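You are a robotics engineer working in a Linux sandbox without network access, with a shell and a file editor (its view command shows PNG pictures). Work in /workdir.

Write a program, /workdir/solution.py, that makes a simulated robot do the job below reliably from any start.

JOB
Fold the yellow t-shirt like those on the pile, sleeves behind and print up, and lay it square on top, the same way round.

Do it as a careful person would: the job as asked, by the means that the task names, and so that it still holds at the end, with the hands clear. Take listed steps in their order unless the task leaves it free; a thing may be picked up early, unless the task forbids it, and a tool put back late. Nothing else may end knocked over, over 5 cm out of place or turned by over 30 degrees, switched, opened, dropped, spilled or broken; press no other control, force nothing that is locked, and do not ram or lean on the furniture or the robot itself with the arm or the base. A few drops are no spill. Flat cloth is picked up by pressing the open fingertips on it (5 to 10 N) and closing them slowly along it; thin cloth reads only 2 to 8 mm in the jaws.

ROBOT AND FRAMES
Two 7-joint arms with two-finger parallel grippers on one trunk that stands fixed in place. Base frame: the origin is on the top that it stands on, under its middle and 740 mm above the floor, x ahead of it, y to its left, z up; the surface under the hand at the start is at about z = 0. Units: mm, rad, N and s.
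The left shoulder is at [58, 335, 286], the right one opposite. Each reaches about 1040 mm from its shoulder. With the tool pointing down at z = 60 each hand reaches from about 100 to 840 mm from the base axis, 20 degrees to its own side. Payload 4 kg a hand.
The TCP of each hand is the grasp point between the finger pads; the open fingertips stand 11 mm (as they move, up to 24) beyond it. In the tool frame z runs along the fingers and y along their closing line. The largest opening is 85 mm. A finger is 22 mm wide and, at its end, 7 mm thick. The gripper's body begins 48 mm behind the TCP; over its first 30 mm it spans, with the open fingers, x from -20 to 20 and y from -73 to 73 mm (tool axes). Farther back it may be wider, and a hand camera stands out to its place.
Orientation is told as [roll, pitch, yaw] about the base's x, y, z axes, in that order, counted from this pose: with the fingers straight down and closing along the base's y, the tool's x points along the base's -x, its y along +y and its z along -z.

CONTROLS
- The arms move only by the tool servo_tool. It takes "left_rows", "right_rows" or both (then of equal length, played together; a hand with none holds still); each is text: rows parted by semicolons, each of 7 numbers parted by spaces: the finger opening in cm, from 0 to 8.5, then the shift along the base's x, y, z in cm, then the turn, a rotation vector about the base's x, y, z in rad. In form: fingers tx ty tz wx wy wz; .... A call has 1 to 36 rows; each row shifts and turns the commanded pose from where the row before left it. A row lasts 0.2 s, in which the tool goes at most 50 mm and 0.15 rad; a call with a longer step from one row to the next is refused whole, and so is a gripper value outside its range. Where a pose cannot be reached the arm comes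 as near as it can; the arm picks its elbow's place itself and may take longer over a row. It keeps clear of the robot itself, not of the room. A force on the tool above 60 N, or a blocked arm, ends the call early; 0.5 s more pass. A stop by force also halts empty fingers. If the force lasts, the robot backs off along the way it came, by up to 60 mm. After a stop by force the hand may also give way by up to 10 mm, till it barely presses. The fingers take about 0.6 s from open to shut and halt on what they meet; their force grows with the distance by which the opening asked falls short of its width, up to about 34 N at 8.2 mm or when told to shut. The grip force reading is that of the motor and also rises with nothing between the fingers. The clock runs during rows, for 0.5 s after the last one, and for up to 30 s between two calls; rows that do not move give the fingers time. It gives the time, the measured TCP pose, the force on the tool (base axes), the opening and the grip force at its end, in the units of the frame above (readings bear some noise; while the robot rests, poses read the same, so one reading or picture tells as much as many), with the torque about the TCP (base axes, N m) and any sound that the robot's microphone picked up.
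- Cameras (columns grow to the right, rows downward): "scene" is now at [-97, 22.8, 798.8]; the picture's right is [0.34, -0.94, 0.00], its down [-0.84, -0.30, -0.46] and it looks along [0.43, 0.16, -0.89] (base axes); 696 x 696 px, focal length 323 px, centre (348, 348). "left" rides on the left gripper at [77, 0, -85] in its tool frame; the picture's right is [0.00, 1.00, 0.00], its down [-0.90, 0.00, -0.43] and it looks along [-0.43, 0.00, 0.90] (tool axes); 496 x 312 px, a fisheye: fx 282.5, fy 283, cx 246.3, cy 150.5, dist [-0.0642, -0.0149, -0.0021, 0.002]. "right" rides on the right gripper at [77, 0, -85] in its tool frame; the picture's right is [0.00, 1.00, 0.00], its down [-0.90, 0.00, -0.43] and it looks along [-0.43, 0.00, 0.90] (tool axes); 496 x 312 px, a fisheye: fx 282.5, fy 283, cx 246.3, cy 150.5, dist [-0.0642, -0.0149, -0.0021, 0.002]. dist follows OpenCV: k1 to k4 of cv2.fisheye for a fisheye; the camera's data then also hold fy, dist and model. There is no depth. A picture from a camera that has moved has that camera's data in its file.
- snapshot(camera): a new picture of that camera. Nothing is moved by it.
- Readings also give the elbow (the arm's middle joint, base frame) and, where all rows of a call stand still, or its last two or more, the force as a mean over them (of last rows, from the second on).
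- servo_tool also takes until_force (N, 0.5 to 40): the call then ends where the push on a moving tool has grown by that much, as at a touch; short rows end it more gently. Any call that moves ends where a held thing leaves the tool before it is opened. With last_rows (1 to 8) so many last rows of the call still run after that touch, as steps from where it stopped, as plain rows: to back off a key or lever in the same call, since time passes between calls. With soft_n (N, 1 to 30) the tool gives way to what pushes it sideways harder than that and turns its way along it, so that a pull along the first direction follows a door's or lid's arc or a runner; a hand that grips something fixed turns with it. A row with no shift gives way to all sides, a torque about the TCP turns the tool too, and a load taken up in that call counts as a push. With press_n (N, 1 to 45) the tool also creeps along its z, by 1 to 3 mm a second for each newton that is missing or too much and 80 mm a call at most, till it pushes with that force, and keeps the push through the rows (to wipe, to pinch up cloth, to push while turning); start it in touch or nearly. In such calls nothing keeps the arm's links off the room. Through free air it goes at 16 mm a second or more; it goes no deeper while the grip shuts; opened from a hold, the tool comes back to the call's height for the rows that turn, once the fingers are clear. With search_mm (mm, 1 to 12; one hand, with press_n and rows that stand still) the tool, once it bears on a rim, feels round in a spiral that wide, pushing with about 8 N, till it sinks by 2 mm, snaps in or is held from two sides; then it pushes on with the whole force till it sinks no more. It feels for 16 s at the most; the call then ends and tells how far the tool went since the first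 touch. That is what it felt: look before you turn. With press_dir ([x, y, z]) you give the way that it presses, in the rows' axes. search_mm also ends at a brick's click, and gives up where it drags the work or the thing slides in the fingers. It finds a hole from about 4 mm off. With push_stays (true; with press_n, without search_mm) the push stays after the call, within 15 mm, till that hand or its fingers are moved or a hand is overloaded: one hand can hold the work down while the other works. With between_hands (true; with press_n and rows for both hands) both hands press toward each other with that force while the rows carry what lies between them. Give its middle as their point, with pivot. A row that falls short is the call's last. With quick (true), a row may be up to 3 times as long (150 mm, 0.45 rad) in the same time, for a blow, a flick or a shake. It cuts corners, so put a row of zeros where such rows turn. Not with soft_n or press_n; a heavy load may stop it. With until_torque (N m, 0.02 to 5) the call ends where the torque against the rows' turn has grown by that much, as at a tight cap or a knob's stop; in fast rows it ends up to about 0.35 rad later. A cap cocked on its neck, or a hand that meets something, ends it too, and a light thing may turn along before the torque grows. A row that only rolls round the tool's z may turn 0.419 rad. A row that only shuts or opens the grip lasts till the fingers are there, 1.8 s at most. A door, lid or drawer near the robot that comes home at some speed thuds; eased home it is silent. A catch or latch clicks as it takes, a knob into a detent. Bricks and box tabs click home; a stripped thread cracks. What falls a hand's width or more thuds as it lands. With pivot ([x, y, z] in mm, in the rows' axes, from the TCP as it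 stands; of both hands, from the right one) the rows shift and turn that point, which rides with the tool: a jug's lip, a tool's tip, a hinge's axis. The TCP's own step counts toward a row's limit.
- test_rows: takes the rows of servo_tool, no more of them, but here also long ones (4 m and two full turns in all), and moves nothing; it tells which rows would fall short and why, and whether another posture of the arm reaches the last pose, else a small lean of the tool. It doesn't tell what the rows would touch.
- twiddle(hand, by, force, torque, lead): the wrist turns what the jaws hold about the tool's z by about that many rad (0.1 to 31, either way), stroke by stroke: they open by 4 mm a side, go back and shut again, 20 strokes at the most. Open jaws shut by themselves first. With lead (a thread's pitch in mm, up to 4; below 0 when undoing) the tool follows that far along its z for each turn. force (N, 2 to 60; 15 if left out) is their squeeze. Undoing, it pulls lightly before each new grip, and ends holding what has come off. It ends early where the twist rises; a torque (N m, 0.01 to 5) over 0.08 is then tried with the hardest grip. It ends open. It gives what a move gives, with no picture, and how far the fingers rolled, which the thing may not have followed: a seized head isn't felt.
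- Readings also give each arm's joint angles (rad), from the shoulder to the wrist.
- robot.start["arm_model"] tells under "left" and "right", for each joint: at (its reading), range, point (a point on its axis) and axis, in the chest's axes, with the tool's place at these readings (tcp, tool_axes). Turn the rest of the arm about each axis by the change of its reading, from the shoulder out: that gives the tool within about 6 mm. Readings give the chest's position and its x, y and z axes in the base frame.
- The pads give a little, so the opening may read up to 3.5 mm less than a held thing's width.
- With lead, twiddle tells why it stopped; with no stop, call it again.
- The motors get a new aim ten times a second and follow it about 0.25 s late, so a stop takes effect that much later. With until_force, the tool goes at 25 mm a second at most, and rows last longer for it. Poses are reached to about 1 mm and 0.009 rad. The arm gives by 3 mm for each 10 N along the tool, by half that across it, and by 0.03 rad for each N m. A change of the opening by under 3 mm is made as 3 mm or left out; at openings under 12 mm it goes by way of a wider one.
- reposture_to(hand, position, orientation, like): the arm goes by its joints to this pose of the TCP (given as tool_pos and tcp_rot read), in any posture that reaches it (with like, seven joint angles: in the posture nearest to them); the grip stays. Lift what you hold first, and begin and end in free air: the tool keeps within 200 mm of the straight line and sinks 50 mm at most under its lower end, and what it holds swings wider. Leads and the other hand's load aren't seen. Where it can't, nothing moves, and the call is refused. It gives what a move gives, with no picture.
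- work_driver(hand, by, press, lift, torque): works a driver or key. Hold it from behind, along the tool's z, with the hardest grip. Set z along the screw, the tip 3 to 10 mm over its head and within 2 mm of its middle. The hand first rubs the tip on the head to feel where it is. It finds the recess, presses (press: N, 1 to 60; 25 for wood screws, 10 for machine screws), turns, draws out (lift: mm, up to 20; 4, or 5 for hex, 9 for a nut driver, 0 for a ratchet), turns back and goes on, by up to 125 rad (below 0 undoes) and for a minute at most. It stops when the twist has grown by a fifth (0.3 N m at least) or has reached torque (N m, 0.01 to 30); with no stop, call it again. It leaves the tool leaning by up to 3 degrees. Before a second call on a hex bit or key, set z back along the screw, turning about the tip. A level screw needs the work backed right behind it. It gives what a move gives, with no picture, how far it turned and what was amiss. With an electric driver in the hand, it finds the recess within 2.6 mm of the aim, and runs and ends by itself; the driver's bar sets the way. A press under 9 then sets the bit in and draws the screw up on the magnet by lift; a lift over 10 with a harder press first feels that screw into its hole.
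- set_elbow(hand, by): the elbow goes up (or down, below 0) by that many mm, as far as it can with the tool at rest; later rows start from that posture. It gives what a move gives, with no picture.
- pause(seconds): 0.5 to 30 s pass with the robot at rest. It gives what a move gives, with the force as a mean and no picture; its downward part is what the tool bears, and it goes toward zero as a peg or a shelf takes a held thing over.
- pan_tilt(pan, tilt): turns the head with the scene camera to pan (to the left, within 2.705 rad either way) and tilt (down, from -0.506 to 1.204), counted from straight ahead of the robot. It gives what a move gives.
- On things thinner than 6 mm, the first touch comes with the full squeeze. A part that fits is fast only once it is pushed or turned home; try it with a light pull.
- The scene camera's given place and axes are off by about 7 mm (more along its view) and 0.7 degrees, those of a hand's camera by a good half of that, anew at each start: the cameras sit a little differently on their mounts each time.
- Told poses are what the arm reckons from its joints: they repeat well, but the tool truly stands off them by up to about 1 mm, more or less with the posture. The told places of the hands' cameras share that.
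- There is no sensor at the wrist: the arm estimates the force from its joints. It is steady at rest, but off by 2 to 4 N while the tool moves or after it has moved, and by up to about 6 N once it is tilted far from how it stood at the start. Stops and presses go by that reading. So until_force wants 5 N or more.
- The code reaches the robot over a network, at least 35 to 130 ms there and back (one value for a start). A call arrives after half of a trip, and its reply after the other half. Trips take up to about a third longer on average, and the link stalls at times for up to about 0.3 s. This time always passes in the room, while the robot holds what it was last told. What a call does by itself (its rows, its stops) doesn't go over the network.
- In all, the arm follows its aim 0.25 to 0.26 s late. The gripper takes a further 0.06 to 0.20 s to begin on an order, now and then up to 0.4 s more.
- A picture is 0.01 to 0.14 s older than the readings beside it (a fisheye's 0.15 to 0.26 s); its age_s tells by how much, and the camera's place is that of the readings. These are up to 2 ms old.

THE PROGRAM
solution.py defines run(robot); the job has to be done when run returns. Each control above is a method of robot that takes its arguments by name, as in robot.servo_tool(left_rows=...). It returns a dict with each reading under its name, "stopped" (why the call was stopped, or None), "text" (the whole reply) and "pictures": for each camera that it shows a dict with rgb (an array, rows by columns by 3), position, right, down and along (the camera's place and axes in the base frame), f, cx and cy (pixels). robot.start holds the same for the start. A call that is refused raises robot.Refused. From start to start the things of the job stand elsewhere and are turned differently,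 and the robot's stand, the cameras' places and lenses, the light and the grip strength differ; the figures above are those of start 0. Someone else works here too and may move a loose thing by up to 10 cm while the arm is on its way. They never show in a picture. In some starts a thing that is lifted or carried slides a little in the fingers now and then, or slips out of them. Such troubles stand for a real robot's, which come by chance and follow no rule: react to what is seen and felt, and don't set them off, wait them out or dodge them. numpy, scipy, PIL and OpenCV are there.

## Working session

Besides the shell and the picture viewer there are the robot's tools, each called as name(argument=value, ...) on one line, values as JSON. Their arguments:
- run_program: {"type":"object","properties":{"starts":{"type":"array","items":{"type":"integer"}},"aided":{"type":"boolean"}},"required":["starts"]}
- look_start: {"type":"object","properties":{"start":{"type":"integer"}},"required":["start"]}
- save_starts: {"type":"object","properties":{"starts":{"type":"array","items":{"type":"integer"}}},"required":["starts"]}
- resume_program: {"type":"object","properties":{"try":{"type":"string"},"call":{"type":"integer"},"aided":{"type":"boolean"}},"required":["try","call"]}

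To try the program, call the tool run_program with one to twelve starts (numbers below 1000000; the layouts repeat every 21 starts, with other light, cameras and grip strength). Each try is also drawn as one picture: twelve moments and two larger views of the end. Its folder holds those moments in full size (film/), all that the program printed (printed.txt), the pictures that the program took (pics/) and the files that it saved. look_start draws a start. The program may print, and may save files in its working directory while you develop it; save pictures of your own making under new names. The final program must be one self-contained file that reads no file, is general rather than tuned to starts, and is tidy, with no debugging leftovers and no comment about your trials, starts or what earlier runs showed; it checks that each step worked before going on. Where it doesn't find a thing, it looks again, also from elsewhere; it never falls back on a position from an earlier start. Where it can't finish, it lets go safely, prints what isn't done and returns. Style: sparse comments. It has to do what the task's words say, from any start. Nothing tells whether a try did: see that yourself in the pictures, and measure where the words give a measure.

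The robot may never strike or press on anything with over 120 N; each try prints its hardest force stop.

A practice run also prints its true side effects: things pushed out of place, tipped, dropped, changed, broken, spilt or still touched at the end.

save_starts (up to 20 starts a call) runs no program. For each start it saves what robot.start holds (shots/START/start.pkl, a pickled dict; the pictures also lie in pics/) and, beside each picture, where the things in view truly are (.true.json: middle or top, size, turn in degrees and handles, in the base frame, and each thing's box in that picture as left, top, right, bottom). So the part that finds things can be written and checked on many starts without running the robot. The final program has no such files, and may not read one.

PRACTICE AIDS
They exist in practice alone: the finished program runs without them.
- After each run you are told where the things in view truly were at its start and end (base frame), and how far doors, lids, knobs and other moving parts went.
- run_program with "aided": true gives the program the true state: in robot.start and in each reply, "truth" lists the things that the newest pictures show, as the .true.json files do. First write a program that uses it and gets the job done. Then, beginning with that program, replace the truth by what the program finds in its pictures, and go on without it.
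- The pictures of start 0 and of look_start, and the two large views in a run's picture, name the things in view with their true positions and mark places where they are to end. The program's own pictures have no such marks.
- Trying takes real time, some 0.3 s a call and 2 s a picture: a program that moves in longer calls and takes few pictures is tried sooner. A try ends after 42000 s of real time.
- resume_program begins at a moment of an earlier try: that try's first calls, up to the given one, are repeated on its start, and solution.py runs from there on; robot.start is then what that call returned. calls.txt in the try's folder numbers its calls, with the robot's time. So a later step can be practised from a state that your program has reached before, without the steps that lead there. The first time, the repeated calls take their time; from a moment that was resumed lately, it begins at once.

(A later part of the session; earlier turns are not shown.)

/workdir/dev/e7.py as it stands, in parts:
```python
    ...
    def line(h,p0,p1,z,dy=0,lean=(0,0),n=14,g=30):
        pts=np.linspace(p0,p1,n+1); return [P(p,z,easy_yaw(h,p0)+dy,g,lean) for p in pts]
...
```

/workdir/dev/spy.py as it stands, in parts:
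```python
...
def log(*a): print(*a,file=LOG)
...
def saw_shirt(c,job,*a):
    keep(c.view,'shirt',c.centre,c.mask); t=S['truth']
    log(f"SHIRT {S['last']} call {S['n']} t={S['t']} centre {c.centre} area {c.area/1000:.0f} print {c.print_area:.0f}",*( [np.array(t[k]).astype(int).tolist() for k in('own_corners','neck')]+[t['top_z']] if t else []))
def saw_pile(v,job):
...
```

run_program(starts=[0,1,2,3,4,5,7,9,12,15,16,19], aided=true)

```text
start 0: the program ran to its end; ended at 317 s after 149 calls; force stops 0; side effects: none; picture: runs/012_start0/film.png
truly, at the start (base frame, mm): yellow souvenir t-shirt middle [248.0, 100.0, 26.0], its own corners (two of the hem, then the upper outer ends) [[232.0, 111.0, 1.0], [252.0, 47.0, 1.0], [264.0, 7.0, 5.0], [201.0, 187.0, 1.0]], the middle of its top edge [221.0, -12.0, 1.0], 24% lying open; folded yellow t-shirt middle [257.0, 441.0, 31.0], turned 99.0 degrees; folded yellow t-shirt middle [255.0, 444.0, 10.0], turned 96.0 degrees
truly, at the end (base frame, mm): yellow souvenir t-shirt middle [286.0, -16.0, 7.0], its own corners (two of the hem, then the upper outer ends) [[419.0, -218.0, 2.0], [520.0, -44.0, 12.0], [178.0, 43.0, 12.0], [86.0, -131.0, 3.0]], the middle of its top edge [152.0, 120.0, 2.0], 72% lying open; folded yellow t-shirt middle [258.0, 443.0, 31.0], turned 97.0 degrees; folded yellow t-shirt middle [255.0, 445.0, 10.0], turned 96.0 degrees
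The shirt is not folded and on the pile: the shirt would not lie flat

start 1: the program ran to its end; ended at 284 s after 167 calls; force stops 0; side effects: none; picture: runs/012_start1/film.png
truly, at the start (base frame, mm): yellow souvenir t-shirt middle [273.0, 201.0, 26.0], its own corners (two of the hem, then the upper outer ends) [[288.0, 189.0, 1.0], [271.0, 254.0, 1.0], [259.0, 294.0, 5.0], [317.0, 112.0, 1.0]], the middle of its top edge [303.0, 312.0, 1.0], 23% lying open; folded yellow t-shirt middle [255.0, -113.0, 31.0], turned -118.0 degrees; folded yellow t-shirt middle [248.0, -115.0, 10.0], turned -121.0 degrees; cord bracelet bundle middle [570.0, -110.0, 17.0], turned -84.0 degrees
truly, at the end (base frame, mm): yellow souvenir t-shirt middle [379.0, 205.0, 5.0], its own corners (two of the hem, then the upper outer ends) [[623.0, 323.0, 9.0], [349.0, 477.0, 6.0], [166.0, 213.0, 1.0], [494.0, 0.0, 6.0]], the middle of its top edge [292.0, 31.0, 2.0], 94% lying open; cord bracelet bundle middle [570.0, -270.0, 17.0], turned -98.0 degrees; folded yellow t-shirt middle [255.0, -113.0, 31.0], turned -118.0 degrees; folded yellow t-shirt middle [248.0, -115.0, 10.0], turned -121.0 degrees; cord bracelet bundle middle [570.0, -110.0, 17.0], turned -84.0 degrees
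The shirt is not folded and on the pile: the hands cannot get at the shirt

start 2: the program ran to its end; ended at 304 s after 218 calls; force stops 0; side effects: eye tee is still touched; pressed on lane end with the arm or base; picture: runs/012_start2/film.png
truly, at the start (base frame, mm): yellow souvenir t-shirt middle [298.0, 232.0, 26.0], its own corners (two of the hem, then the upper outer ends) [[315.0, 224.0, 1.0], [288.0, 285.0, 1.0], [270.0, 323.0, 5.0], [356.0, 152.0, 1.0]], the middle of its top edge [311.0, 346.0, 1.0], 24% lying open; folded yellow t-shirt middle [245.0, -82.0, 31.0], turned -70.0 degrees; folded yellow t-shirt middle [247.0, -88.0, 10.0], turned -73.0 degrees; cord bracelet bundle middle [570.0, -110.0, 17.0], turned -84.0 degrees
truly, at the end (base frame, mm): yellow souvenir t-shirt middle [130.0, 516.0, 17.0], its own corners (two of the hem, then the upper outer ends) [[153.0, 325.0, 12.0], [162.0, 361.0, 4.0], [212.0, 543.0, 1.0], [220.0, 451.0, 8.0]], the middle of its top edge [77.0, 587.0, 24.0], 28% lying open; cord bracelet bundle middle [570.0, -270.0, 17.0], turned -98.0 degrees; folded yellow t-shirt middle [245.0, -82.0, 31.0], turned -70.0 degrees; folded yellow t-shirt middle [247.0, -88.0, 10.0], turned -73.0 degrees; cord bracelet bundle middle [570.0, -110.0, 17.0], turned -84.0 degrees
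The shirt is not folded and on the pile: the shirt is not in sight

start 3: the program ran to its end; ended at 348 s after 265 calls; force stops 0; side effects: none; picture: runs/012_start3/film.png
truly, at the start (base frame, mm): yellow souvenir t-shirt middle [179.0, -190.0, 26.0], its own corners (two of the hem, then the upper outer ends) [[195.0, -181.0, 1.0], [129.0, -171.0, 1.0], [88.0, -165.0, 5.0], [278.0, -186.0, 1.0]], the middle of its top edge [90.0, -118.0, 1.0], 24% lying open; folded yellow t-shirt middle [412.0, -424.0, 31.0], turned -18.0 degrees; folded yellow t-shirt middle [422.0, -430.0, 10.0], turned -21.0 degrees; cord bracelet bundle middle [693.0, -169.0, 17.0], turned -39.0 degrees
truly, at the end (base frame, mm): yellow souvenir t-shirt middle [187.0, 33.0, 31.0], its own corners (two of the hem, then the upper outer ends) [[198.0, -29.0, 21.0], [99.0, -34.0, 2.0], [192.0, 11.0, 1.0], [255.0, 83.0, 1.0]], the middle of its top edge [167.0, 49.0, 3.0], 18% lying open; folded yellow t-shirt middle [412.0, -424.0, 31.0], turned -18.0 degrees; folded yellow t-shirt middle [422.0, -430.0, 10.0], turned -21.0 degrees
The shirt is not folded and on the pile: stopped in row 24 (left hand): the arm was blocked (upper arm on something outside); the commanded pose is now the measured one

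start 4: the program ran to its end; ended at 346 s after 183 calls; force stops 0; side effects: none; picture: runs/012_start4/film.png
truly, at the start (base frame, mm): yellow souvenir t-shirt middle [229.0, 63.0, 26.0], its own corners (two of the hem, then the upper outer ends) [[248.0, 59.0, 1.0], [206.0, 111.0, 1.0], [180.0, 144.0, 5.0], [305.0, -1.0, 1.0]], the middle of its top edge [213.0, 177.0, 1.0], 24% lying open; folded yellow t-shirt middle [258.0, -252.0, 31.0], turned -88.0 degrees; cord bracelet bundle middle [570.0, -310.0, 17.0], turned -84.0 degrees; folded yellow t-shirt middle [257.0, -260.0, 10.0], turned -91.0 degrees; cord bracelet bundle middle [570.0, -470.0, 17.0], turned -98.0 degrees
truly, at the end (base frame, mm): yellow souvenir t-shirt middle [303.0, 138.0, 10.0], its own corners (two of the hem, then the upper outer ends) [[461.0, 279.0, 32.0], [410.0, 90.0, 19.0], [74.0, 198.0, 8.0], [420.0, -22.0, 7.0]], the middle of its top edge [181.0, 4.0, 2.0], 55% lying open; folded yellow t-shirt middle [258.0, -252.0, 31.0], turned -88.0 degrees; folded yellow t-shirt middle [257.0, -260.0, 10.0], turned -91.0 degrees; cord bracelet bundle middle [570.0, -470.0, 17.0], turned -98.0 degrees
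The shirt is not folded and on the pile: the pinch came up empty

start 5: the program ran to its end; ended at 274 s after 168 calls; force stops 0; side effects: none; picture: runs/012_start5/film.png
truly, at the start (base frame, mm): yellow souvenir t-shirt middle [183.0, -29.0, 26.0], its own corners (two of the hem, then the upper outer ends) [[166.0, -19.0, 1.0], [190.0, -82.0, 1.0], [206.0, -121.0, 5.0], [129.0, 54.0, 1.0]], the middle of its top edge [164.0, -142.0, 1.0], 24% lying open; folded yellow t-shirt middle [302.0, 247.0, 31.0], turned 99.0 degrees; folded yellow t-shirt middle [300.0, 249.0, 10.0], turned 97.0 degrees
truly, at the end (base frame, mm): yellow souvenir t-shirt middle [261.0, -184.0, 4.0], its own corners (two of the hem, then the upper outer ends) [[-8.0, -225.0, 5.0], [133.0, 54.0, 11.0], [472.0, -19.0, 10.0], [258.0, -379.0, 1.0]], the middle of its top edge [437.0, -275.0, 2.0], 97% lying open; folded yellow t-shirt middle [302.0, 247.0, 31.0], turned 99.0 degrees; folded yellow t-shirt middle [300.0, 249.0, 10.0], turned 97.0 degrees
The shirt is not folded and on the pile: the hands cannot get at the shirt

start 7: the program ran to its end; ended at 320 s after 156 calls; force stops 0; side effects: none; picture: runs/012_start7/film.png
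truly, at the start (base frame, mm): yellow souvenir t-shirt middle [268.0, 259.0, 26.0], its own corners (two of the hem, then the upper outer ends) [[284.0, 249.0, 1.0], [262.0, 312.0, 1.0], [248.0, 352.0, 5.0], [318.0, 173.0, 1.0]], the middle of its top edge [291.0, 371.0, 1.0], 24% lying open; folded yellow t-shirt middle [249.0, -75.0, 31.0], turned -108.0 degrees; folded yellow t-shirt middle [245.0, -81.0, 10.0], turned -110.0 degrees; cord bracelet bundle middle [570.0, -110.0, 17.0], turned -84.0 degrees; cord bracelet bundle middle [570.0, -270.0, 17.0], turned -98.0 degrees
truly, at the end (base frame, mm): yellow souvenir t-shirt middle [355.0, 233.0, 7.0], its own corners (two of the hem, then the upper outer ends) [[609.0, 306.0, 2.0], [383.0, 167.0, 14.0], [156.0, 393.0, 1.0], [432.0, 17.0, 3.0]], the middle of its top edge [211.0, 159.0, 2.0], 62% lying open; cord bracelet bundle middle [570.0, -270.0, 17.0], turned -98.0 degrees; folded yellow t-shirt middle [249.0, -75.0, 31.0], turned -108.0 degrees; folded yellow t-shirt middle [245.0, -81.0, 10.0], turned -110.0 degrees; cord bracelet bundle middle [570.0, -110.0, 17.0], turned -84.0 degrees
The shirt is not folded and on the pile: the pinch came up empty

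start 9: the program ran to its end; ended at 230 s after 215 calls; force stops 0; side effects: none; picture: runs/012_start9/film.png
truly, at the start (base frame, mm): yellow souvenir t-shirt middle [283.0, 100.0, 26.0], its own corners (two of the hem, then the upper outer ends) [[302.0, 97.0, 1.0], [257.0, 146.0, 1.0], [228.0, 177.0, 5.0], [363.0, 41.0, 1.0]], the middle of its top edge [260.0, 212.0, 1.0], 24% lying open; folded yellow t-shirt middle [255.0, -142.0, 31.0], turned -107.0 degrees; folded yellow t-shirt middle [250.0, -150.0, 10.0], turned -109.0 degrees; cord bracelet bundle middle [570.0, -210.0, 17.0], turned -84.0 degrees
truly, at the end (base frame, mm): yellow souvenir t-shirt middle [386.0, 195.0, 9.0], its own corners (two of the hem, then the upper outer ends) [[178.0, 68.0, 7.0], [472.0, -36.0, 8.0], [607.0, 263.0, 1.0], [261.0, 358.0, 9.0]], the middle of its top edge [391.0, 208.0, 2.0], 67% lying open; cord bracelet bundle middle [570.0, -370.0, 17.0], turned -98.0 degrees; folded yellow t-shirt middle [255.0, -142.0, 31.0], turned -107.0 degrees; folded yellow t-shirt middle [250.0, -150.0, 10.0], turned -109.0 degrees; cord bracelet bundle middle [570.0, -210.0, 17.0], turned -84.0 degrees
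The shirt is not folded and on the pile: the hands cannot get at the shirt

start 12: the program ran to its end; ended at 302 s after 163 calls; force stops 0; side effects: none; picture: runs/012_start12/film.png
truly, at the start (base frame, mm): yellow souvenir t-shirt middle [139.0, 125.0, 26.0], its own corners (two of the hem, then the upper outer ends) [[121.0, 131.0, 1.0], [157.0, 74.0, 1.0], [180.0, 39.0, 5.0], [71.0, 196.0, 1.0]], the middle of its top edge [143.0, 10.0, 1.0], 24% lying open; folded yellow t-shirt middle [305.0, 405.0, 31.0], turned 89.0 degrees; folded yellow t-shirt middle [307.0, 415.0, 10.0], turned 86.0 degrees
truly, at the end (base frame, mm): yellow souvenir t-shirt middle [285.0, -43.0, 5.0], its own corners (two of the hem, then the upper outer ends) [[53.0, 93.0, 3.0], [73.0, -168.0, 9.0], [402.0, -265.0, 7.0], [396.0, 190.0, 3.0]], the middle of its top edge [484.0, -49.0, 2.0], 89% lying open; folded yellow t-shirt middle [305.0, 405.0, 31.0], turned 89.0 degrees; folded yellow t-shirt middle [307.0, 415.0, 10.0], turned 86.0 degrees
The shirt is not folded and on the pile: the pinch came up empty

start 15: the program ran to its end; ended at 306 s after 155 calls; force stops 0; side effects: pressed on neighbour with the arm or base; picture: runs/012_start15/film.png
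truly, at the start (base frame, mm): yellow souvenir t-shirt middle [256.0, 249.0, 26.0], its own corners (two of the hem, then the upper outer ends) [[237.0, 252.0, 1.0], [282.0, 203.0, 1.0], [311.0, 172.0, 5.0], [176.0, 308.0, 1.0]], the middle of its top edge [280.0, 137.0, 1.0], 24% lying open; folded yellow t-shirt middle [288.0, 517.0, 31.0], turned 87.0 degrees; folded yellow t-shirt middle [289.0, 529.0, 10.0], turned 84.0 degrees
truly, at the end (base frame, mm): yellow souvenir t-shirt middle [335.0, -16.0, 14.0], its own corners (two of the hem, then the upper outer ends) [[227.0, -16.0, 13.0], [150.0, -116.0, 13.0], [452.0, 86.0, 9.0], [342.0, 45.0, 1.0]], the middle of its top edge [470.0, 60.0, 2.0], 35% lying open; folded yellow t-shirt middle [288.0, 517.0, 31.0], turned 87.0 degrees; folded yellow t-shirt middle [289.0, 529.0, 10.0], turned 84.0 degrees
The shirt is not folded and on the pile: the shirt would not lie flat

start 16: the program ran to its end; ended at 184 s after 92 calls; force stops 0; side effects: none; picture: runs/012_start16/film.png
truly, at the start (base frame, mm): yellow souvenir t-shirt middle [228.0, 211.0, 26.0], its own corners (two of the hem, then the upper outer ends) [[242.0, 198.0, 1.0], [233.0, 264.0, 1.0], [227.0, 306.0, 5.0], [260.0, 118.0, 1.0]], the middle of its top edge [273.0, 317.0, 1.0], 24% lying open; cord bracelet bundle middle [520.0, -160.0, 17.0], turned -84.0 degrees; folded yellow t-shirt middle [177.0, -148.0, 31.0], turned -88.0 degrees; folded yellow t-shirt middle [176.0, -156.0, 10.0], turned -91.0 degrees
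truly, at the end (base frame, mm): yellow souvenir t-shirt middle [212.0, 69.0, 13.0], its own corners (two of the hem, then the upper outer ends) [[442.0, 16.0, 15.0], [378.0, 19.0, 2.0], [131.0, 165.0, 4.0], [219.0, 122.0, 1.0]], the middle of its top edge [25.0, 146.0, 9.0], 42% lying open; cord bracelet bundle middle [520.0, -320.0, 17.0], turned -98.0 degrees; cord bracelet bundle middle [520.0, -160.0, 17.0], turned -84.0 degrees; folded yellow t-shirt middle [177.0, -148.0, 31.0], turned -88.0 degrees; folded yellow t-shirt middle [176.0, -156.0, 10.0], turned -91.0 degrees
The shirt is not folded and on the pile: the hands cannot get at the shirt

start 19: the program ran to its end; ended at 296 s after 191 calls; force stops 0; side effects: none; picture: runs/012_start19/film.png
truly, at the start (base frame, mm): yellow souvenir t-shirt middle [283.0, -197.0, 26.0], its own corners (two of the hem, then the upper outer ends) [[300.0, -204.0, 1.0], [268.0, -146.0, 1.0], [247.0, -109.0, 5.0], [347.0, -272.0, 1.0]], the middle of its top edge [285.0, -82.0, 1.0], 24% lying open; folded yellow t-shirt middle [242.0, -519.0, 31.0], turned -117.0 degrees; cord bracelet bundle middle [570.0, -510.0, 17.0], turned -84.0 degrees; folded yellow t-shirt middle [235.0, -521.0, 10.0], turned -119.0 degrees; cord bracelet bundle middle [570.0, -670.0, 17.0], turned -98.0 degrees
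truly, at the end (base frame, mm): yellow souvenir t-shirt middle [344.0, -10.0, 14.0], its own corners (two of the hem, then the upper outer ends) [[474.0, 30.0, 18.0], [569.0, -24.0, 2.0], [283.0, -234.0, 3.0], [339.0, 106.0, 37.0]], the middle of its top edge [188.0, 0.0, 2.0], 57% lying open; folded yellow t-shirt middle [242.0, -519.0, 31.0], turned -117.0 degrees; folded yellow t-shirt middle [235.0, -521.0, 10.0], turned -119.0 degrees; cord bracelet bundle middle [570.0, -510.0, 17.0], turned -84.0 degrees; cord bracelet bundle middle [570.0, -670.0, 17.0], turned -98.0 degrees
The shirt is not folded and on the pile: the hands cannot get at the shirt
```

```bash
cd /workdir && cat > dev/sum.py <<'EOF'
import sys,re,glob
for d in sorted(glob.glob(f'/workdir/runs/{sys.argv[1]}_start*'),key=lambda d:int(d.split('start')[1])):
    o=[]
    for l in open(d+'/log.txt'):
        if l.startswith('=='): o.append({'toss':'T','lay_by_hem':'H','fold':'|','fold_over':'F','stack':'S'}.get(l.split()[1],l.split()[1]))
        elif l.startswith('SHIRT'): o.append('#'+l.split()[1][:2])
        elif l.startswith('PLAN call'):
            o.append(('1' if l.count('->')==1 else '')+'(%.0f) '%min(float(x) for x in l.split('costs')[1].strip(' []\n').split() or [0]))
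        elif l.startswith('!!'): o.append('<'+' '.join(l.split()[3:])[:34]+'>')
        elif l.startswith(('Traceback','PILE not')): o.append('<'+l.strip()[:20]+'>')
        elif 'STOPPED' in l: o.append('{'+l.split()[0]+re.sub(r'stopped in row \d+ ','',l.split('STOPPED')[1].strip())[:70]+'}')
        elif l.startswith('DONE'): o.append(' '+l.strip()[5:])
    print(d.split('start')[1],''.join(o)[:int(sys.argv[2]) if len(sys.argv)>2 else 600])
EOF
python3 dev/sum.py 012; grep -h '^PILE [^n]' runs/012*/log.txt | awk 'NR%6==1' | cut -c1-90; grep -h ROOM runs/012*/log.txt | cut -c1-70
cat > dev/show.py <<'EOF'
# show.py scale cols files... -> v/a.png (x up, y left); truth: red=hem corners, cyan=sleeve tips, white=neck; grips green(left)/magenta(right)
import sys,pickle,cv2,numpy as np
sc=float(sys.argv[1]);cols=int(sys.argv[2]);ims=[]
for f in sys.argv[3:]:
    r=pickle.load(open(f,'rb'));im=np.zeros((560,560,3),'u1');a=r['rgb'][:,:,::-1];im[:a.shape[0],:a.shape[1]]=a
    px=lambda p:tuple(int(v) for v in np.round((np.array(p[:2])-r['low'])/r['step']))
    t=r['truth']
    if t and 'end' not in f:
        for k,p in enumerate(t['own_corners']+[t['neck']]): cv2.circle(im,px(p),5,[(0,0,255),(0,0,255),(255,255,0),(255,255,0),(255,255,255)][k],2)
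    for h,at,out,end in r['marks']: cv2.line(im,px(at),px(at+out*38),(0,255,0) if h=='left' else (255,0,255),3)
    if 'frame' in r:
        o,an=r['frame'];v=np.array([np.cos(an),np.sin(an)]);u=np.array([-v[1],v[0]])
        cv2.polylines(im,[np.array([px(o+u*a+v*b) for a,b in((-92,-74),(92,-74),(92,146),(-92,146))])],True,(255,255,255),1)
    im=np.ascontiguousarray(im.transpose(1,0,2)[::-1,::-1])
    if sc<0: im=np.ascontiguousarray(im[130:430,130:430])
    im=cv2.resize(im,None,fx=abs(sc),fy=abs(sc),interpolation=cv2.INTER_AREA if abs(sc)<1 else cv2.INTER_CUBIC)
    cv2.putText(im,f.split('start')[1][:-4].replace('_shirt',''),(3,14),0,.5,(255,255,255),1);ims.append(im)
while len(ims)%cols: ims.append(ims[0]*0)
cv2.imwrite('/workdir/v/a.png',np.vstack([np.hstack(ims[i:i+cols]) for i in range(0,len(ims),cols)]))
EOF
python3 dev/show.py .42 8 $(for s in 0 1 4 5 7 12; do ls runs/012_start$s/*shirt.pkl | head -8; done)
```

```text
0 #02T1(0) #03T(1) #04T(1) #05T(2) #06T(3) #07T(2) #08T(1) #09T(0)  t 316.7 real 1840
1 #02T1(0) #03T(4) #04H(4) #05H<the hands cannot get at the shirt>#06H<the hands cannot get at the shirt>#07H<the hands cannot get at the shirt>#08H<the hands cannot get at the shirt>#09H<the hands cannot get at the shirt> t 271.1 real 1352
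2 #02T1(0) {[39](right hand): the arm was blocked (upper arm on something outside); th}{[40](right hand): the arm was blocked (upper arm on something outside); th}{[41](right hand): the arm was blocked (upper arm on something outside); th}#03T{[42](right hand): the arm was blocked (upper arm on something outside); th}{[43](right hand): the arm was blocked (upper arm on something outside); th}{[44](right hand): the arm was blocked (upper arm on something outside); th}<the hands cannot get at the shirt>{[61](right hand): the arm was blocked (upper arm on something outside); th}{[62](right hand): t
3 #02T1(0) #03T(1) #04T(1) <a hand fell short>#05T<the hands cannot get at the shirt>#06T<the hands cannot get at the shirt>#07T<the hands cannot get at the shirt>#08T(6) <a hand fell short>{[197](left hand): the arm was blocked (arm near the other arm); the command}#09T1(0) {[257](left hand): the arm was blocked (upper arm on something outside); the}<stopped in row 24 (left hand): the>{[260](left hand): the arm was blocked (upper arm on something outside); the}{[261](left hand): the arm was blocked (upper arm on something outside); the}{[262](left hand): the arm was blocked (upper arm on someth
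4 #02T1(0) #03T(2) #04H(0) #05H(2) #06H(1) #07|F(1) #08F<the hands cannot get at the shirt>#09T(0) #10T(8) <the pinch came up empty> t 346.2 real 1808
5 #02T1(0) #03T(4) #04H(4) {[55](right hand): the arm was blocked (arm near the robot's body); the com}#05H<the hands cannot get at the shirt>#06H<the hands cannot get at the shirt>#07H<the hands cannot get at the shirt>#08H<the hands cannot get at the shirt>#09H<the hands cannot get at the shirt> t 262.1 real 1167
7 #02T1(0) #03T(8) #04T(2) #05T(2) <the pinch came up empty>#06T(2) #07T(3) #08T(6) <the pinch came up empty>#09T(4) <the pinch came up empty> t 320.1 real 1712
9 #02T1(0) #03T(11) #04H<the hands cannot get at the shirt>#05H<the hands cannot get at the shirt>#06H<the hands cannot get at the shirt>#07H<the hands cannot get at the shirt>#08H<the hands cannot get at the shirt>#09H<the hands cannot get at the shirt> t 219.7 real 1115
12 #02T1(2) #03T(0) #04T<the hands cannot get at the shirt>#05T1(0) #06T(0) #07T(1) <the pinch came up empty>#08T(1) #09H(1)  t 302.4 real 1740
15 #02T1(2) <PILE not found>#03T1(0) <PILE not found>{[44](left hand): the arm was blocked (forearm on something outside); the c}{[47](left hand): the arm was blocked (forearm on something outside); the c}{[48](left hand): the arm was blocked (forearm on something outside); the c}{[49](left hand): the arm was blocked (forearm on something outside); the c}{[50](left hand): the arm was blocked (forearm on something outside); the c}{[51](left hand): the arm was blocked (forearm on something outside); the c}{[52](left hand): the arm was blocked (forearm on something outside); the c}{[53](left hand): 
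16 #02T1(1) #03T<the hands cannot get at the shirt>#04T<the hands cannot get at the shirt>#05T<the hands cannot get at the shirt>#06T<the hands cannot get at the shirt>#07T<the hands cannot get at the shirt>#08T<the hands cannot get at the shirt>#09T<the hands cannot get at the shirt> t 184.0 real 519
19 #02T1(1) #03T1(0) #04T1(0) #05T1(1) #06T1(0) #07T<the hands cannot get at the shirt>#08T(0) #09T(0)  t 296.3 real 2128
PILE [257.5 439.8] 187.5 match 0.70 r 46.4 off [-1.3 36.4] 1.5
PILE [258.1 444.1] 185.5 match 0.64 r 46.2 off [ 1.1 36.2] 1.5
PILE [ 256.3 -113.4] 329.0 match 0.74 r 45.9 off [-0.3 34.7] 3.0
PILE [297.5 404.7] 175.0 match 0.41 r 44.1 off [-1.  28.6] 4.0
PILE [292.8 524.4] 169.0 match 0.41 r 46.0 off [ 8.2 39.3] 8.0
PILE [ 177.9 -151.8] 359.0 match 0.49 r 44.2 off [ 3.8 35.1] 3.0
PILE [ 245.8 -517.8] 332.5 match 0.61 r 44.2 off [-2.9 33.2] 0.5
PILE [243.5 -80.6] 22.0 match 0.53 r 44.5 off [-1.9 36.8] -2.0
PILE [242.1 -78.2] 22.0 match 0.53 r 44.6 off [-4.6 37.3] -2.0
PILE [ 412.9 -426.2] 73.0 match 0.61 r 45.4 off [ 1.5 37.9] -1.0
PILE [ 256.4 -249.3] 359.5 match 0.72 r 45.4 off [-2.7 37.7] 2.5
PILE [304.5 251.4] 186.0 match 0.79 r 46.2 off [ 4.1 39. ] 3.0
PILE [305.3 252.4] 186.5 match 0.80 r 46.3 off [ 5.  39.9] 2.5
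PILE [248.6 -80.5] 339.0 match 0.67 r 46.2 off [ 5.2 34.4] 3.0
PILE [ 257.4 -132.1] 342.0 match 0.70 r 46.9 off [-10.1  36.8] 1.0
ROOM [726. 152. 442. 496.] [0 0 0 1] shift [-5.  0.  0.] home [252.7 5
ROOM [811.5  37.8 371.2 624.2] [0 1 0 0] shift [-20.    7.5   0. ] hom
ROOM [710.8 150.3 445.9 491.2] [0 0 0 1] shift [10.   2.5  0. ] home [
ROOM [826. 176. 350. 476.] [0 0 0 1] shift [0. 0. 0.] home [252.7 572.
ROOM [763.3  89.2 424.2 569.8] [0 1 0 0] shift [  0. -10.   0.] home [
ROOM [386.  20. 762. 616.] [0 1 0 0] shift [ 10. -10.   0.] home [363.
ROOM [802.  36. 370. 612.] [0 1 0 0] shift [ 7.5 -7.5  0. ] home [252.
ROOM [298.4 244.7 872.6 408.7] [0 1 0 0] shift [ 2.5 -7.5  0. ] home [
ROOM [586.  32. 562. 604.] [0 1 0 0] shift [12.5 -7.5  0. ] home [252.
ROOM [578. 200. 590. 444.] [0 0 0 1] shift [7.5 7.5 0. ] home [252.7 5
ROOM [806.  36. 374. 616.] [0 1 0 0] shift [ 5.  -7.5  0. ] home [252.
ROOM [717.1  34.6 473.6 634.2] [0 1 0 0] shift [-7.5 22.5  0. ] home [
```

View /workdir/v/a.png

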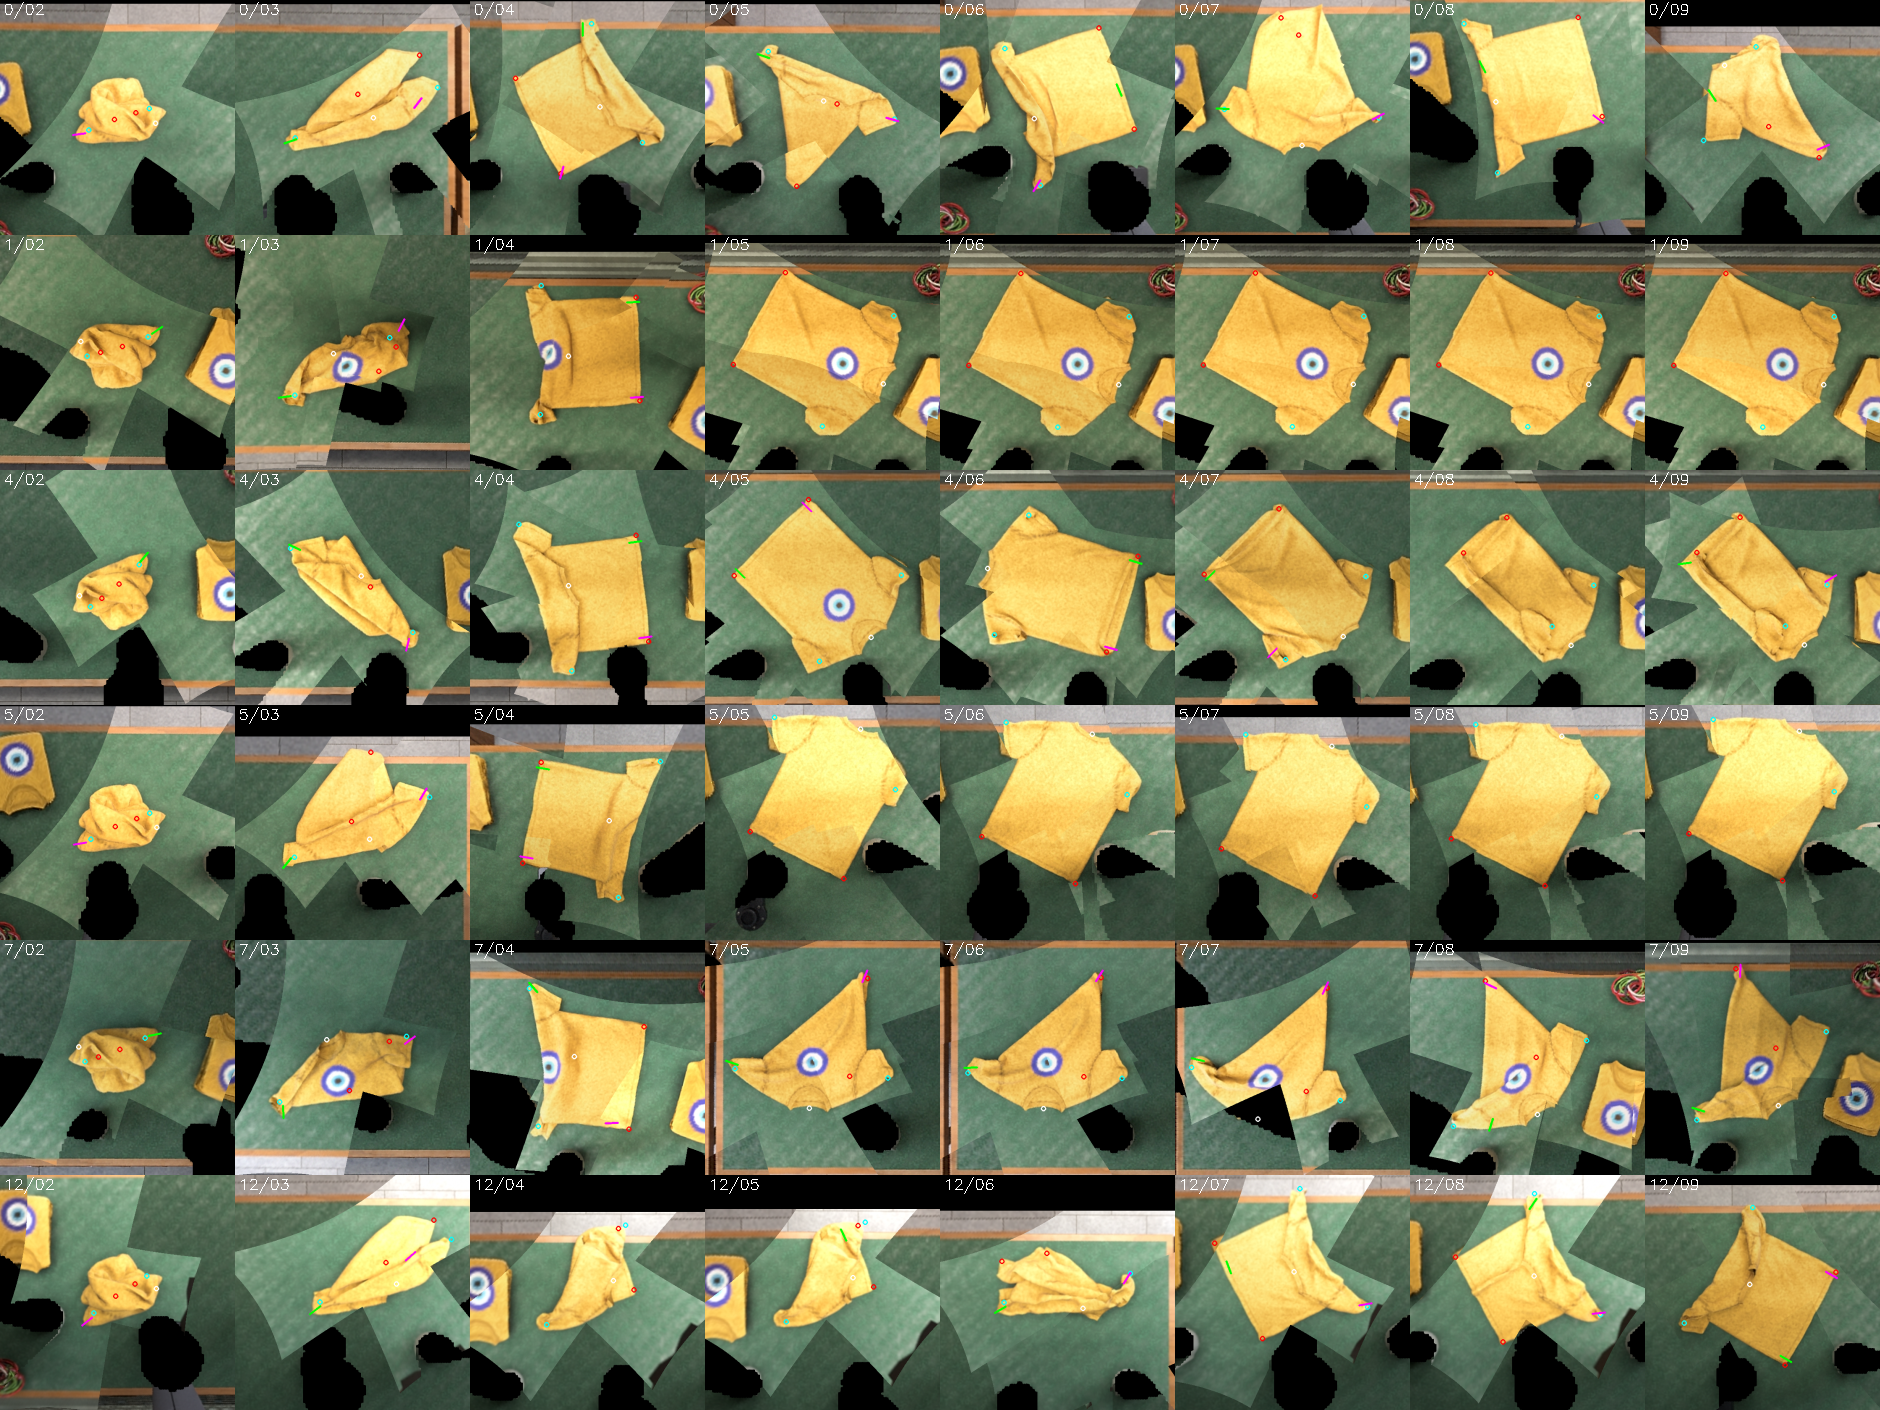

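```bash
cd /workdir && for s in 1 5 9 16; do echo "--- $s"; awk '/PLAN none/{exit} {print}' runs/012_start$s/log.txt | tail -n 9 | cut -c1-290; done; echo; echo "--- 2"; awk '/STOPPED/{print; exit} {print}' runs/012_start2/log.txt | tail -n 22 | cut -c1-200
```

```text
--- 1
  [71] test: right hand would fall short: rows (row 27: the arm would meet the robot's body; short by 159.0 mm and 0.593 rad; another posture of the arm reaches the last pose)
  [72] test: right hand would fall short: rows (row 27: the arm would meet the robot's body; short by 159.0 mm and 0.593 rad; another posture of the arm reaches the last pose)
  [73] test: left hand would fall short: row 27 (row 27: the arm would meet the other arm; short by 80.0 mm and 0.0 rad; another posture of the arm reaches the last pose) / right hand would fall short: row 27 (row 27: the arm would meet the other arm; short by 88.0 mm and 0.489 rad; no cle
  [74] test: left hand would fall short: row 33 (row 33: the arm would meet the other arm; short by 31.0 mm and 0.0 rad; another posture of the arm reaches the last pose) / right hand would fall short: rows (row 26: the arm would meet the robot's body; short by 68.0 mm and 0.209 rad; no cl
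  [75] test: left hand would fall short: row 27 (row 27: the arm would meet the other arm; short by 80.0 mm and 0.0 rad; another posture of the arm reaches the last pose) / right hand would fall short: row 26 (row 26: the arm would meet the other arm; short by 8.0 mm and 0.017 rad; no clea
  [76] test: left hand would fall short: rows (row 26: the arm would meet the other arm; short by 24.0 mm and 0.0 rad; another posture of the arm reaches the last pose) / right hand would fall short: row 26 (row 26: the arm would meet the robot's body; short by 68.0 mm and 0.209 rad; no cl
  [77] test: left hand would fall short: row 27 (row 27: the arm would meet the other arm; short by 13.0 mm and 0.0 rad; another posture of the arm reaches the last pose) / right hand would fall short: rows (row 26: the arm would meet the robot's body; short by 67.0 mm and 0.209 rad; no cl
  [78] test: right hand would fall short: rows (row 28: the arm would meet the other arm; short by 156.0 mm and 0.419 rad; another posture of the arm reaches the last pose)
  [79] test: left hand would fall short: rows (row 27: the arm would meet the other arm; short by 126.0 mm and 0.0 rad; another posture of the arm reaches the last pose) / right hand would fall short: row 27 (row 27: the arm would meet the other arm; short by 151.0 mm and 0.401 rad; no cle
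--- 5
  [70] test: left hand would fall short: rows (row 12: the arm would meet the other arm; short by 51.0 mm and 0.087 rad; another posture of the arm reaches the last pose) / right hand would fall short: rows (row 7: joint 1 at its end (1 is at the shoulder); short by 21.0 mm and 0.175 rad; 
  [71] test: left hand would fall short: rows (row 12: the arm would meet the other arm; short by 18.0 mm and 0.0 rad; another posture of the arm reaches the last pose) / right hand would fall short: rows (row 7: joint 1 at its end (1 is at the shoulder); short by 16.0 mm and 0.14 rad; ano
  [72] test: left hand would fall short: rows (row 12: the arm would meet the other arm; short by 51.0 mm and 0.087 rad; another posture of the arm reaches the last pose) / right hand would fall short: rows (row 7: joint 1 at its end (1 is at the shoulder); short by 21.0 mm and 0.175 rad; 
  [73] test: right hand would fall short: rows (row 15: joint 6 at its end (1 is at the shoulder); short by 9.0 mm and 0.017 rad; another posture of the arm reaches the last pose)
  [74] test: left hand would fall short: rows (row 6: joint 1 at its end (1 is at the shoulder); short by 31.0 mm and 0.175 rad; another posture of the arm reaches the last pose) / right hand would fall short: rows (row 15: joint 6 at its end (1 is at the shoulder); short by 9.0 mm and 0.0
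  [75] test: left hand would fall short: rows (row 6: joint 1 at its end (1 is at the shoulder); short by 31.0 mm and 0.157 rad; another posture of the arm reaches the last pose) / right hand would fall short: row 14 (row 14: joint 6 at its end (1 is at the shoulder); short by 9.0 mm and 0
  [76] test: left hand would fall short: rows (row 6: joint 1 at its end (1 is at the shoulder); short by 31.0 mm and 0.175 rad; another posture of the arm reaches the last pose) / right hand would fall short: row 14 (row 14: joint 6 at its end (1 is at the shoulder); short by 9.0 mm and 0
  [77] test: left hand would fall short: rows (row 6: joint 1 at its end (1 is at the shoulder); short by 31.0 mm and 0.175 rad; another posture of the arm reaches the last pose) / right hand would fall short: rows (row 15: joint 6 at its end (1 is at the shoulder); short by 9.0 mm and 0.0
  [78] test: right hand would fall short: rows (row 15: joint 6 at its end (1 is at the shoulder); short by 9.0 mm and 0.017 rad; another posture of the arm reaches the last pose)
--- 9
  [57] test: right hand would fall short: rows (row 11: the arm would meet the other arm; short by 25.0 mm and 0.035 rad; another posture of the arm reaches the last pose)
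  [58] test: left hand would fall short: row 13 (row 13: the arm would meet the other arm; short by 33.0 mm and 0.052 rad; another posture of the arm reaches the last pose) / right hand would fall short: rows (row 13: the arm would meet the other arm; short by 52.0 mm and 0.0 rad; another 
  [59] test: left hand would fall short: row 8 (row 8: the arm would meet the other arm; short by 8.0 mm and 0.017 rad; another posture of the arm reaches the last pose) / right hand would fall short: rows (row 13: the arm would meet the other arm; short by 80.0 mm and 0.0 rad; another pos
  [60] test: right hand would fall short: rows (row 11: the arm would meet the other arm; short by 16.0 mm and 0.0 rad; another posture of the arm reaches the last pose)
  [61] test: left hand would fall short: row 14 (row 14: the arm would meet the other arm; short by 75.0 mm and 0.122 rad; another posture of the arm reaches the last pose) / right hand would fall short: rows (row 11: the arm would meet the other arm; short by 16.0 mm and 0.0 rad; another 
  [62] test: left hand would fall short: row 13 (row 13: the arm would meet the other arm; short by 33.0 mm and 0.052 rad; another posture of the arm reaches the last pose) / right hand would fall short: row 13 (row 13: the arm would meet the other arm; short by 52.0 mm and 0.0 rad; anothe
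  [63] test: right hand would fall short: rows (row 11: the arm would meet the other arm; short by 25.0 mm and 0.035 rad; another posture of the arm reaches the last pose)
  [64] test: left hand would fall short: row 8 (row 8: the arm would meet the other arm; short by 8.0 mm and 0.017 rad; another posture of the arm reaches the last pose) / right hand would fall short: rows (row 13: the arm would meet the other arm; short by 80.0 mm and 0.0 rad; another pos
  [65] test: right hand would fall short: rows (row 11: the arm would meet the other arm; short by 16.0 mm and 0.0 rad; another posture of the arm reaches the last pose)
--- 16
  [22] t=51.0 (279) 8q r:[ 356 -420  251] y-0.0 q7 0.1 l[-0.  0.] el16 w85.2 F1 
  [24] t=55.5 (287) 10q l:[ 106 -151  256] y0.0 q7 -0.5 l[-0. -0.] el155 w85.2 F1 
  [26] t=59.0 (292) 10q l:[251 573 250] y-0.0 q7 0.0 l[ 0. -0.] el4 w85.2 F2 
PILE [ 177.5 -150.2] 359.5 match 0.35 r 44.1 off [ 2.2 35.5] 2.5
  [28] t=61.8 (299) 6q r:[236  59 286] y-0.0 q7 0.1 l[ 0. -0.] el18 w85.2 F1 
  [30] t=64.2 (304) 6q r:[ 357 -423  249] y0.0 q7 0.1 l[0. 0.] el17 w85.2 F0 
SHIRT 03_shirt call 30 t=64.2 centre [238.1  65.1] area 63 print 0 [[442, 16, 15], [378, 19, 2], [131, 165, 4], [219, 122, 1]] [25, 146, 9] 44.0
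== toss call 30
LAY 1.7:[122. 455.]@-104 2.4:[122. 455.]@-104 2.7:[182. 435.]@-119

--- 2
LAY 0.0:[ 84. 630.]@-60 0.0:[164.  70.]@60 0.0:[164. 590.]@-75
PLAN call 13 cpu 0.2 l [362.3 276.3] -> [ 84. 630.] maxlean 0.12 pinchlean [0. 0.] costs [0.1]
  [14] t=25.0 (45) 4q l:[362 296  91] y0.1 q7 -0.1 l[-0. -0.] el7 w38.4 F2 
  [15] t=26.7 (68) 2 l:[363 295   7] y0.1 q7 -0.1 l[0. 0.] el6 w38.4 F2 
  [16] t=29.0 (123) 6p l:[363 276   3] y0.1 q7 -0.1 l[-0.  0.] el4 w2.7 F6 
  [17] t=36.1 (257) 30 l:[ 83 629   8] y-1.5 q7 2.0 l[ 0. -0.] el37 w2.7 F7 
  [18] t=37.7 (280) 5 l:[ 65 664  99] y-1.6 q7 1.9 l[-0.  0.] el47 w23.6 F3 
  [19] t=40.7 (284) 4q l:[252 573 250] y-0.0 q7 0.5 l[0. 0.] el125 w85.2 F0 
  [21] t=42.8 (288) 4q r:[245 -85 255] y0.0 q7 -0.0 l[0.2 0.2] el5 w85.2 F4 
  [23] t=44.6 (291) 4q r:[ 363 -392  251] y-0.0 q7 0.1 l[-0.  0.] el8 w85.2 F3 
PILE [243.5 -80.6] 22.0 match 0.53 r 44.5 off [-1.9 36.8] -2.0
  [25] t=48.4 (297) 8q r:[197 250 285] y-0.0 q7 -0.1 l[0.1 0.3] el16 w85.2 F4 
  [26] t=49.9 (299) 1 r:[195 253 285] y-0.0 q7 -0.1 l[0.  0.3] el15 w85.2 F3 
  [27] t=51.3 (301) 4q r:[190 272 285] y-0.0 q7 -0.0 l[0.1 0.5] el16 w85.2 F3 
  [29] t=53.3 (306) 4q r:[164 215 285] y0.0 q7 -0.0 l[0.  0.3] el21 w85.2 F3 
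  [31] t=57.6 (314) 4q r:[207 302 295] y0.0 q7 -0.3 l[-0.1  0.2] el159 w85.2 F1 
  [32] t=58.4 (315) 3 r:[208 303 294] y0.0 q7 -0.3 l[-0.1  0.2] el159 w85.2 F2 
  [33] t=60.1 (318) 4q r:[ 95 216 285] y-0.0 q7 -0.8 l[0.  0.5] el221 w85.2 F3 
  [35] t=62.3 (322) 4q r:[201 323 298] y0.0 q7 -0.5 l[-0.1  0.5] el233 w85.2 F2 
  [36] t=63.0 (323) 3 r:[201 323 299] y0.0 q7 -0.5 l[-0.1  0.5] el234 w85.2 F2 
  [37] t=64.4 (325) 4q r:[235 215 285] y-0.0 q7 -0.5 l[-0. -0.] el172 w85.2 F2 
  [39] t=67.9 (331) 7q r:[ 312 -152  264] y-0.2 q7 -1.1 l[ 0. -0.] el273 w85.2 F3 STOPPED stopped in row 6 (right hand): the arm was blocked (upper arm on something outside); the commanded pose is now
```

```bash
cd /workdir && for s in 15 3; do echo "--- $s"; grep -v ' test:' runs/012_start$s/log.txt | awk '/STOPPED|fell short/{print; exit} {print}'  | tail -n 20 | cut -c1-200; done; grep -ho ' el[0-9]*' runs/012*/log.txt | tr -d 'el ' | sort -n | awk '{a[NR]=$1} END{print a[int(NR*.25)],a[int(NR*.5)],a[int(NR*.75)],a[int(NR*.9)],a[NR]}'
```

```text
--- 15
  [24] t=45.0 (317) 4q l:[252 573 249] y-0.0 q7 -0.6 l[-0. -0.] el184 w85.1 F1 
PILE not found
  [26] t=48.8 (323) 7q l:[359  -7 285] y0.0 q7 0.2 l[ 0.3 -0.4] el33 w85.1 F1 
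  [28] t=51.9 (329) 7q l:[251 574 250] y-0.0 q7 -0.6 l[ 0. -0.] el186 w85.1 F1 
SHIRT 03_shirt call 28 t=51.9 centre [323.1 -10.8] area 23 print 0 [[309, -77, 2], [496, -231, 2], [446, -291, 7], [285, 129, 1]] [292, -103, 1] 36.0
== toss call 28
LAY 0.0:[164. -50.]@60 0.0:[ 284. -130.]@75 0.0:[ 304. -190.]@75
PLAN call 29 cpu 0.5 l [428.4 -92.5] -> [164. -50.] maxlean 0.18 pinchlean [0. 0.] costs [0.2]
  [30] t=57.3 (337) 8q l:[ 435 -112   91] y1.1 q7 -1.5 l[0. 0.] el150 w38.3 F0 
  [31] t=59.0 (354) 2 l:[ 431 -112    6] y1.1 q7 -1.6 l[ 0. -0.] el155 w38.3 F1 
  [32] t=60.8 (388) 6p l:[428 -96   5] y1.1 q7 -1.6 l[ 0. -0.] el159 w7.3 F8 
  [33] t=69.6 (567) 36 l:[217  42  85] y1.3 q7 -1.9 l[-0.  0.] el131 w7.3 F1 
  [34] t=70.8 (590) 3 l:[166 -47  11] y1.5 q7 -2.2 l[-0.  0.] el134 w7.3 F16 
  [35] t=73.2 (622) 5 l:[143 -83  92] y1.6 q7 -2.1 l[-0. -0.] el138 w24.4 F1 
  [36] t=77.4 (627) 10q l:[254 572 249] y-0.0 q7 -0.0 l[-0. -0.] el11 w85.1 F1 
  [38] t=80.2 (635) 4q l:[293 526 255] y-0.0 q7 0.1 l[0.2 0.2] el26 w85.1 F1 
  [40] t=82.1 (638) 4q l:[252 573 250] y-0.0 q7 -0.0 l[ 0. -0.] el12 w85.1 F1 
PILE not found
  [42] t=85.7 (646) 8q l:[156  52 284] y-0.0 q7 0.8 l[ 0.1 -0.2] el244 w85.1 F1 
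  [44] t=87.2 (650) 4q l:[154  45 289] y0.0 q7 0.8 l[ 0.1 -0.3] el253 w85.1 F0 STOPPED stopped in row 3 (left hand): the arm was blocked (forearm on something outside); the commanded pose is now the m
--- 3
  [39] t=72.9 (536) 36 l:[208 122  31] y-0.8 q7 1.7 l[-0.   0.1] el173 w3.9 F2 r:[ 484 -157   29] y-2.2 q7 -2.5 l[-0. -0.] el68 w2.5 F3 
  [40] t=73.7 (553) 1 l:[236 150  10] y-1.0 q7 1.9 l[-0.   0.1] el160 w3.9 F2 r:[ 513 -130    6] y-2.2 q7 -2.5 l[-0. -0.] el67 w2.5 F2 
  [41] t=76.0 (582) 5 l:[265 175  98] y-1.1 q7 1.8 l[0. 0.] el135 w24.1 F1 r:[ 542 -103   99] y-2.2 q7 -2.4 l[0. 0.] el66 w23.5 F2 
  [42] t=79.9 (588) 7q l:[316 155 250] y-0.0 q7 0.8 l[0. 0.] el230 w84.8 F1 r:[ 254 -572  250] y-0.0 q7 -0.1 l[-0. -0.] el37 w85.1 F1 
  [44] t=82.3 (593) 4q r:[ 343 -431  255] y-0.0 q7 0.4 l[ 0.2 -0.1] el114 w85.1 F3 
  [46] t=85.8 (599) 4q r:[ 568 -506  254] y-0.0 q7 -0.4 l[ 0.2 -0.1] el136 w85.1 F2 
  [48] t=88.3 (606) 4q r:[ 252 -573  251] y0.0 q7 -0.1 l[ 0. -0.] el44 w85.1 F2 
PILE [ 413.7 -425.4] 72.5 match 0.60 r 45.5 off [ 2.  36.8] -0.5
  [50] t=92.6 (615) 6q r:[323 -94 285] y0.0 q7 0.8 l[0.2 0.2] el216 w85.1 F2 
  [52] t=96.7 (622) 6q r:[ 253 -571  250] y-0.0 q7 -0.1 l[-0.  0.] el40 w85.1 F3 
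SHIRT 04_shirt call 52 t=96.7 centre [313.1 -13.5] area 53 print 0 [[204, -50, 6], [235, 165, 25], [212, 167, 6], [521, -151, 1]] [311, -54, 6] 48.0
== toss call 52
LAY 0.9:[ -24. -170.]@75 0.9:[-24. 170.]@-75 1.1:[ -64. -130.]@75
PLAN call 59 cpu 4.3 r [ 501.8 -148.5] -> [ 520.3 -134.3] maxlean 0.00 pinchlean [0. 0.] l [216.6 143.4] -> [231.7 154.3] maxlean 0.38 pinchlean [-0.1  0. ] costs [5.2 6.6 6.3 4.2 6.3 1.1 1.1]
  [60] t=104.4 (648) 6q l:[205 159  93] y1.5 q7 0.0 l[-0.1 -0. ] el374 w38.1 F2 r:[ 514 -161   90] y0.4 q7 -0.3 l[-0. -0.] el190 w38.4 F3 
  [61] t=106.2 (670) 2 l:[205 159  13] y1.5 q7 0.2 l[-0.3  0. ] el364 w38.1 F2 r:[ 515 -166    8] y0.4 q7 -0.4 l[0. 0.] el191 w38.4 F1 
  [62] t=108.0 (705) 6p l:[217 144   7] y1.5 q7 0.1 l[-0.3  0. ] el363 w2.0 F5 r:[ 503 -152    3] y0.3 q7 -0.4 l[0. 0.] el189 w2.0 F6 
  [63] t=117.0 (863) 33 l:[ -28 -106  386] y2.4 q7 -2.3 l[-0.1 -0. ] el8 w2.0 F1 r:[ 248 -407  383] y1.1 q7 1.4 l[-0. -0.] el89 w2.0 F1 
  [64] t=117.8 (872) 13 l:[ -30 -107  368] y2.4 q7 -2.3 l[-0.1 -0. ] el8 w2.0 F1 r:[ 252 -402  355] y1.1 q7 1.4 l[ 0. -0.] el82 w2.0 F3 
!! lay Setback a hand fell short
12 42 143 254 488
```

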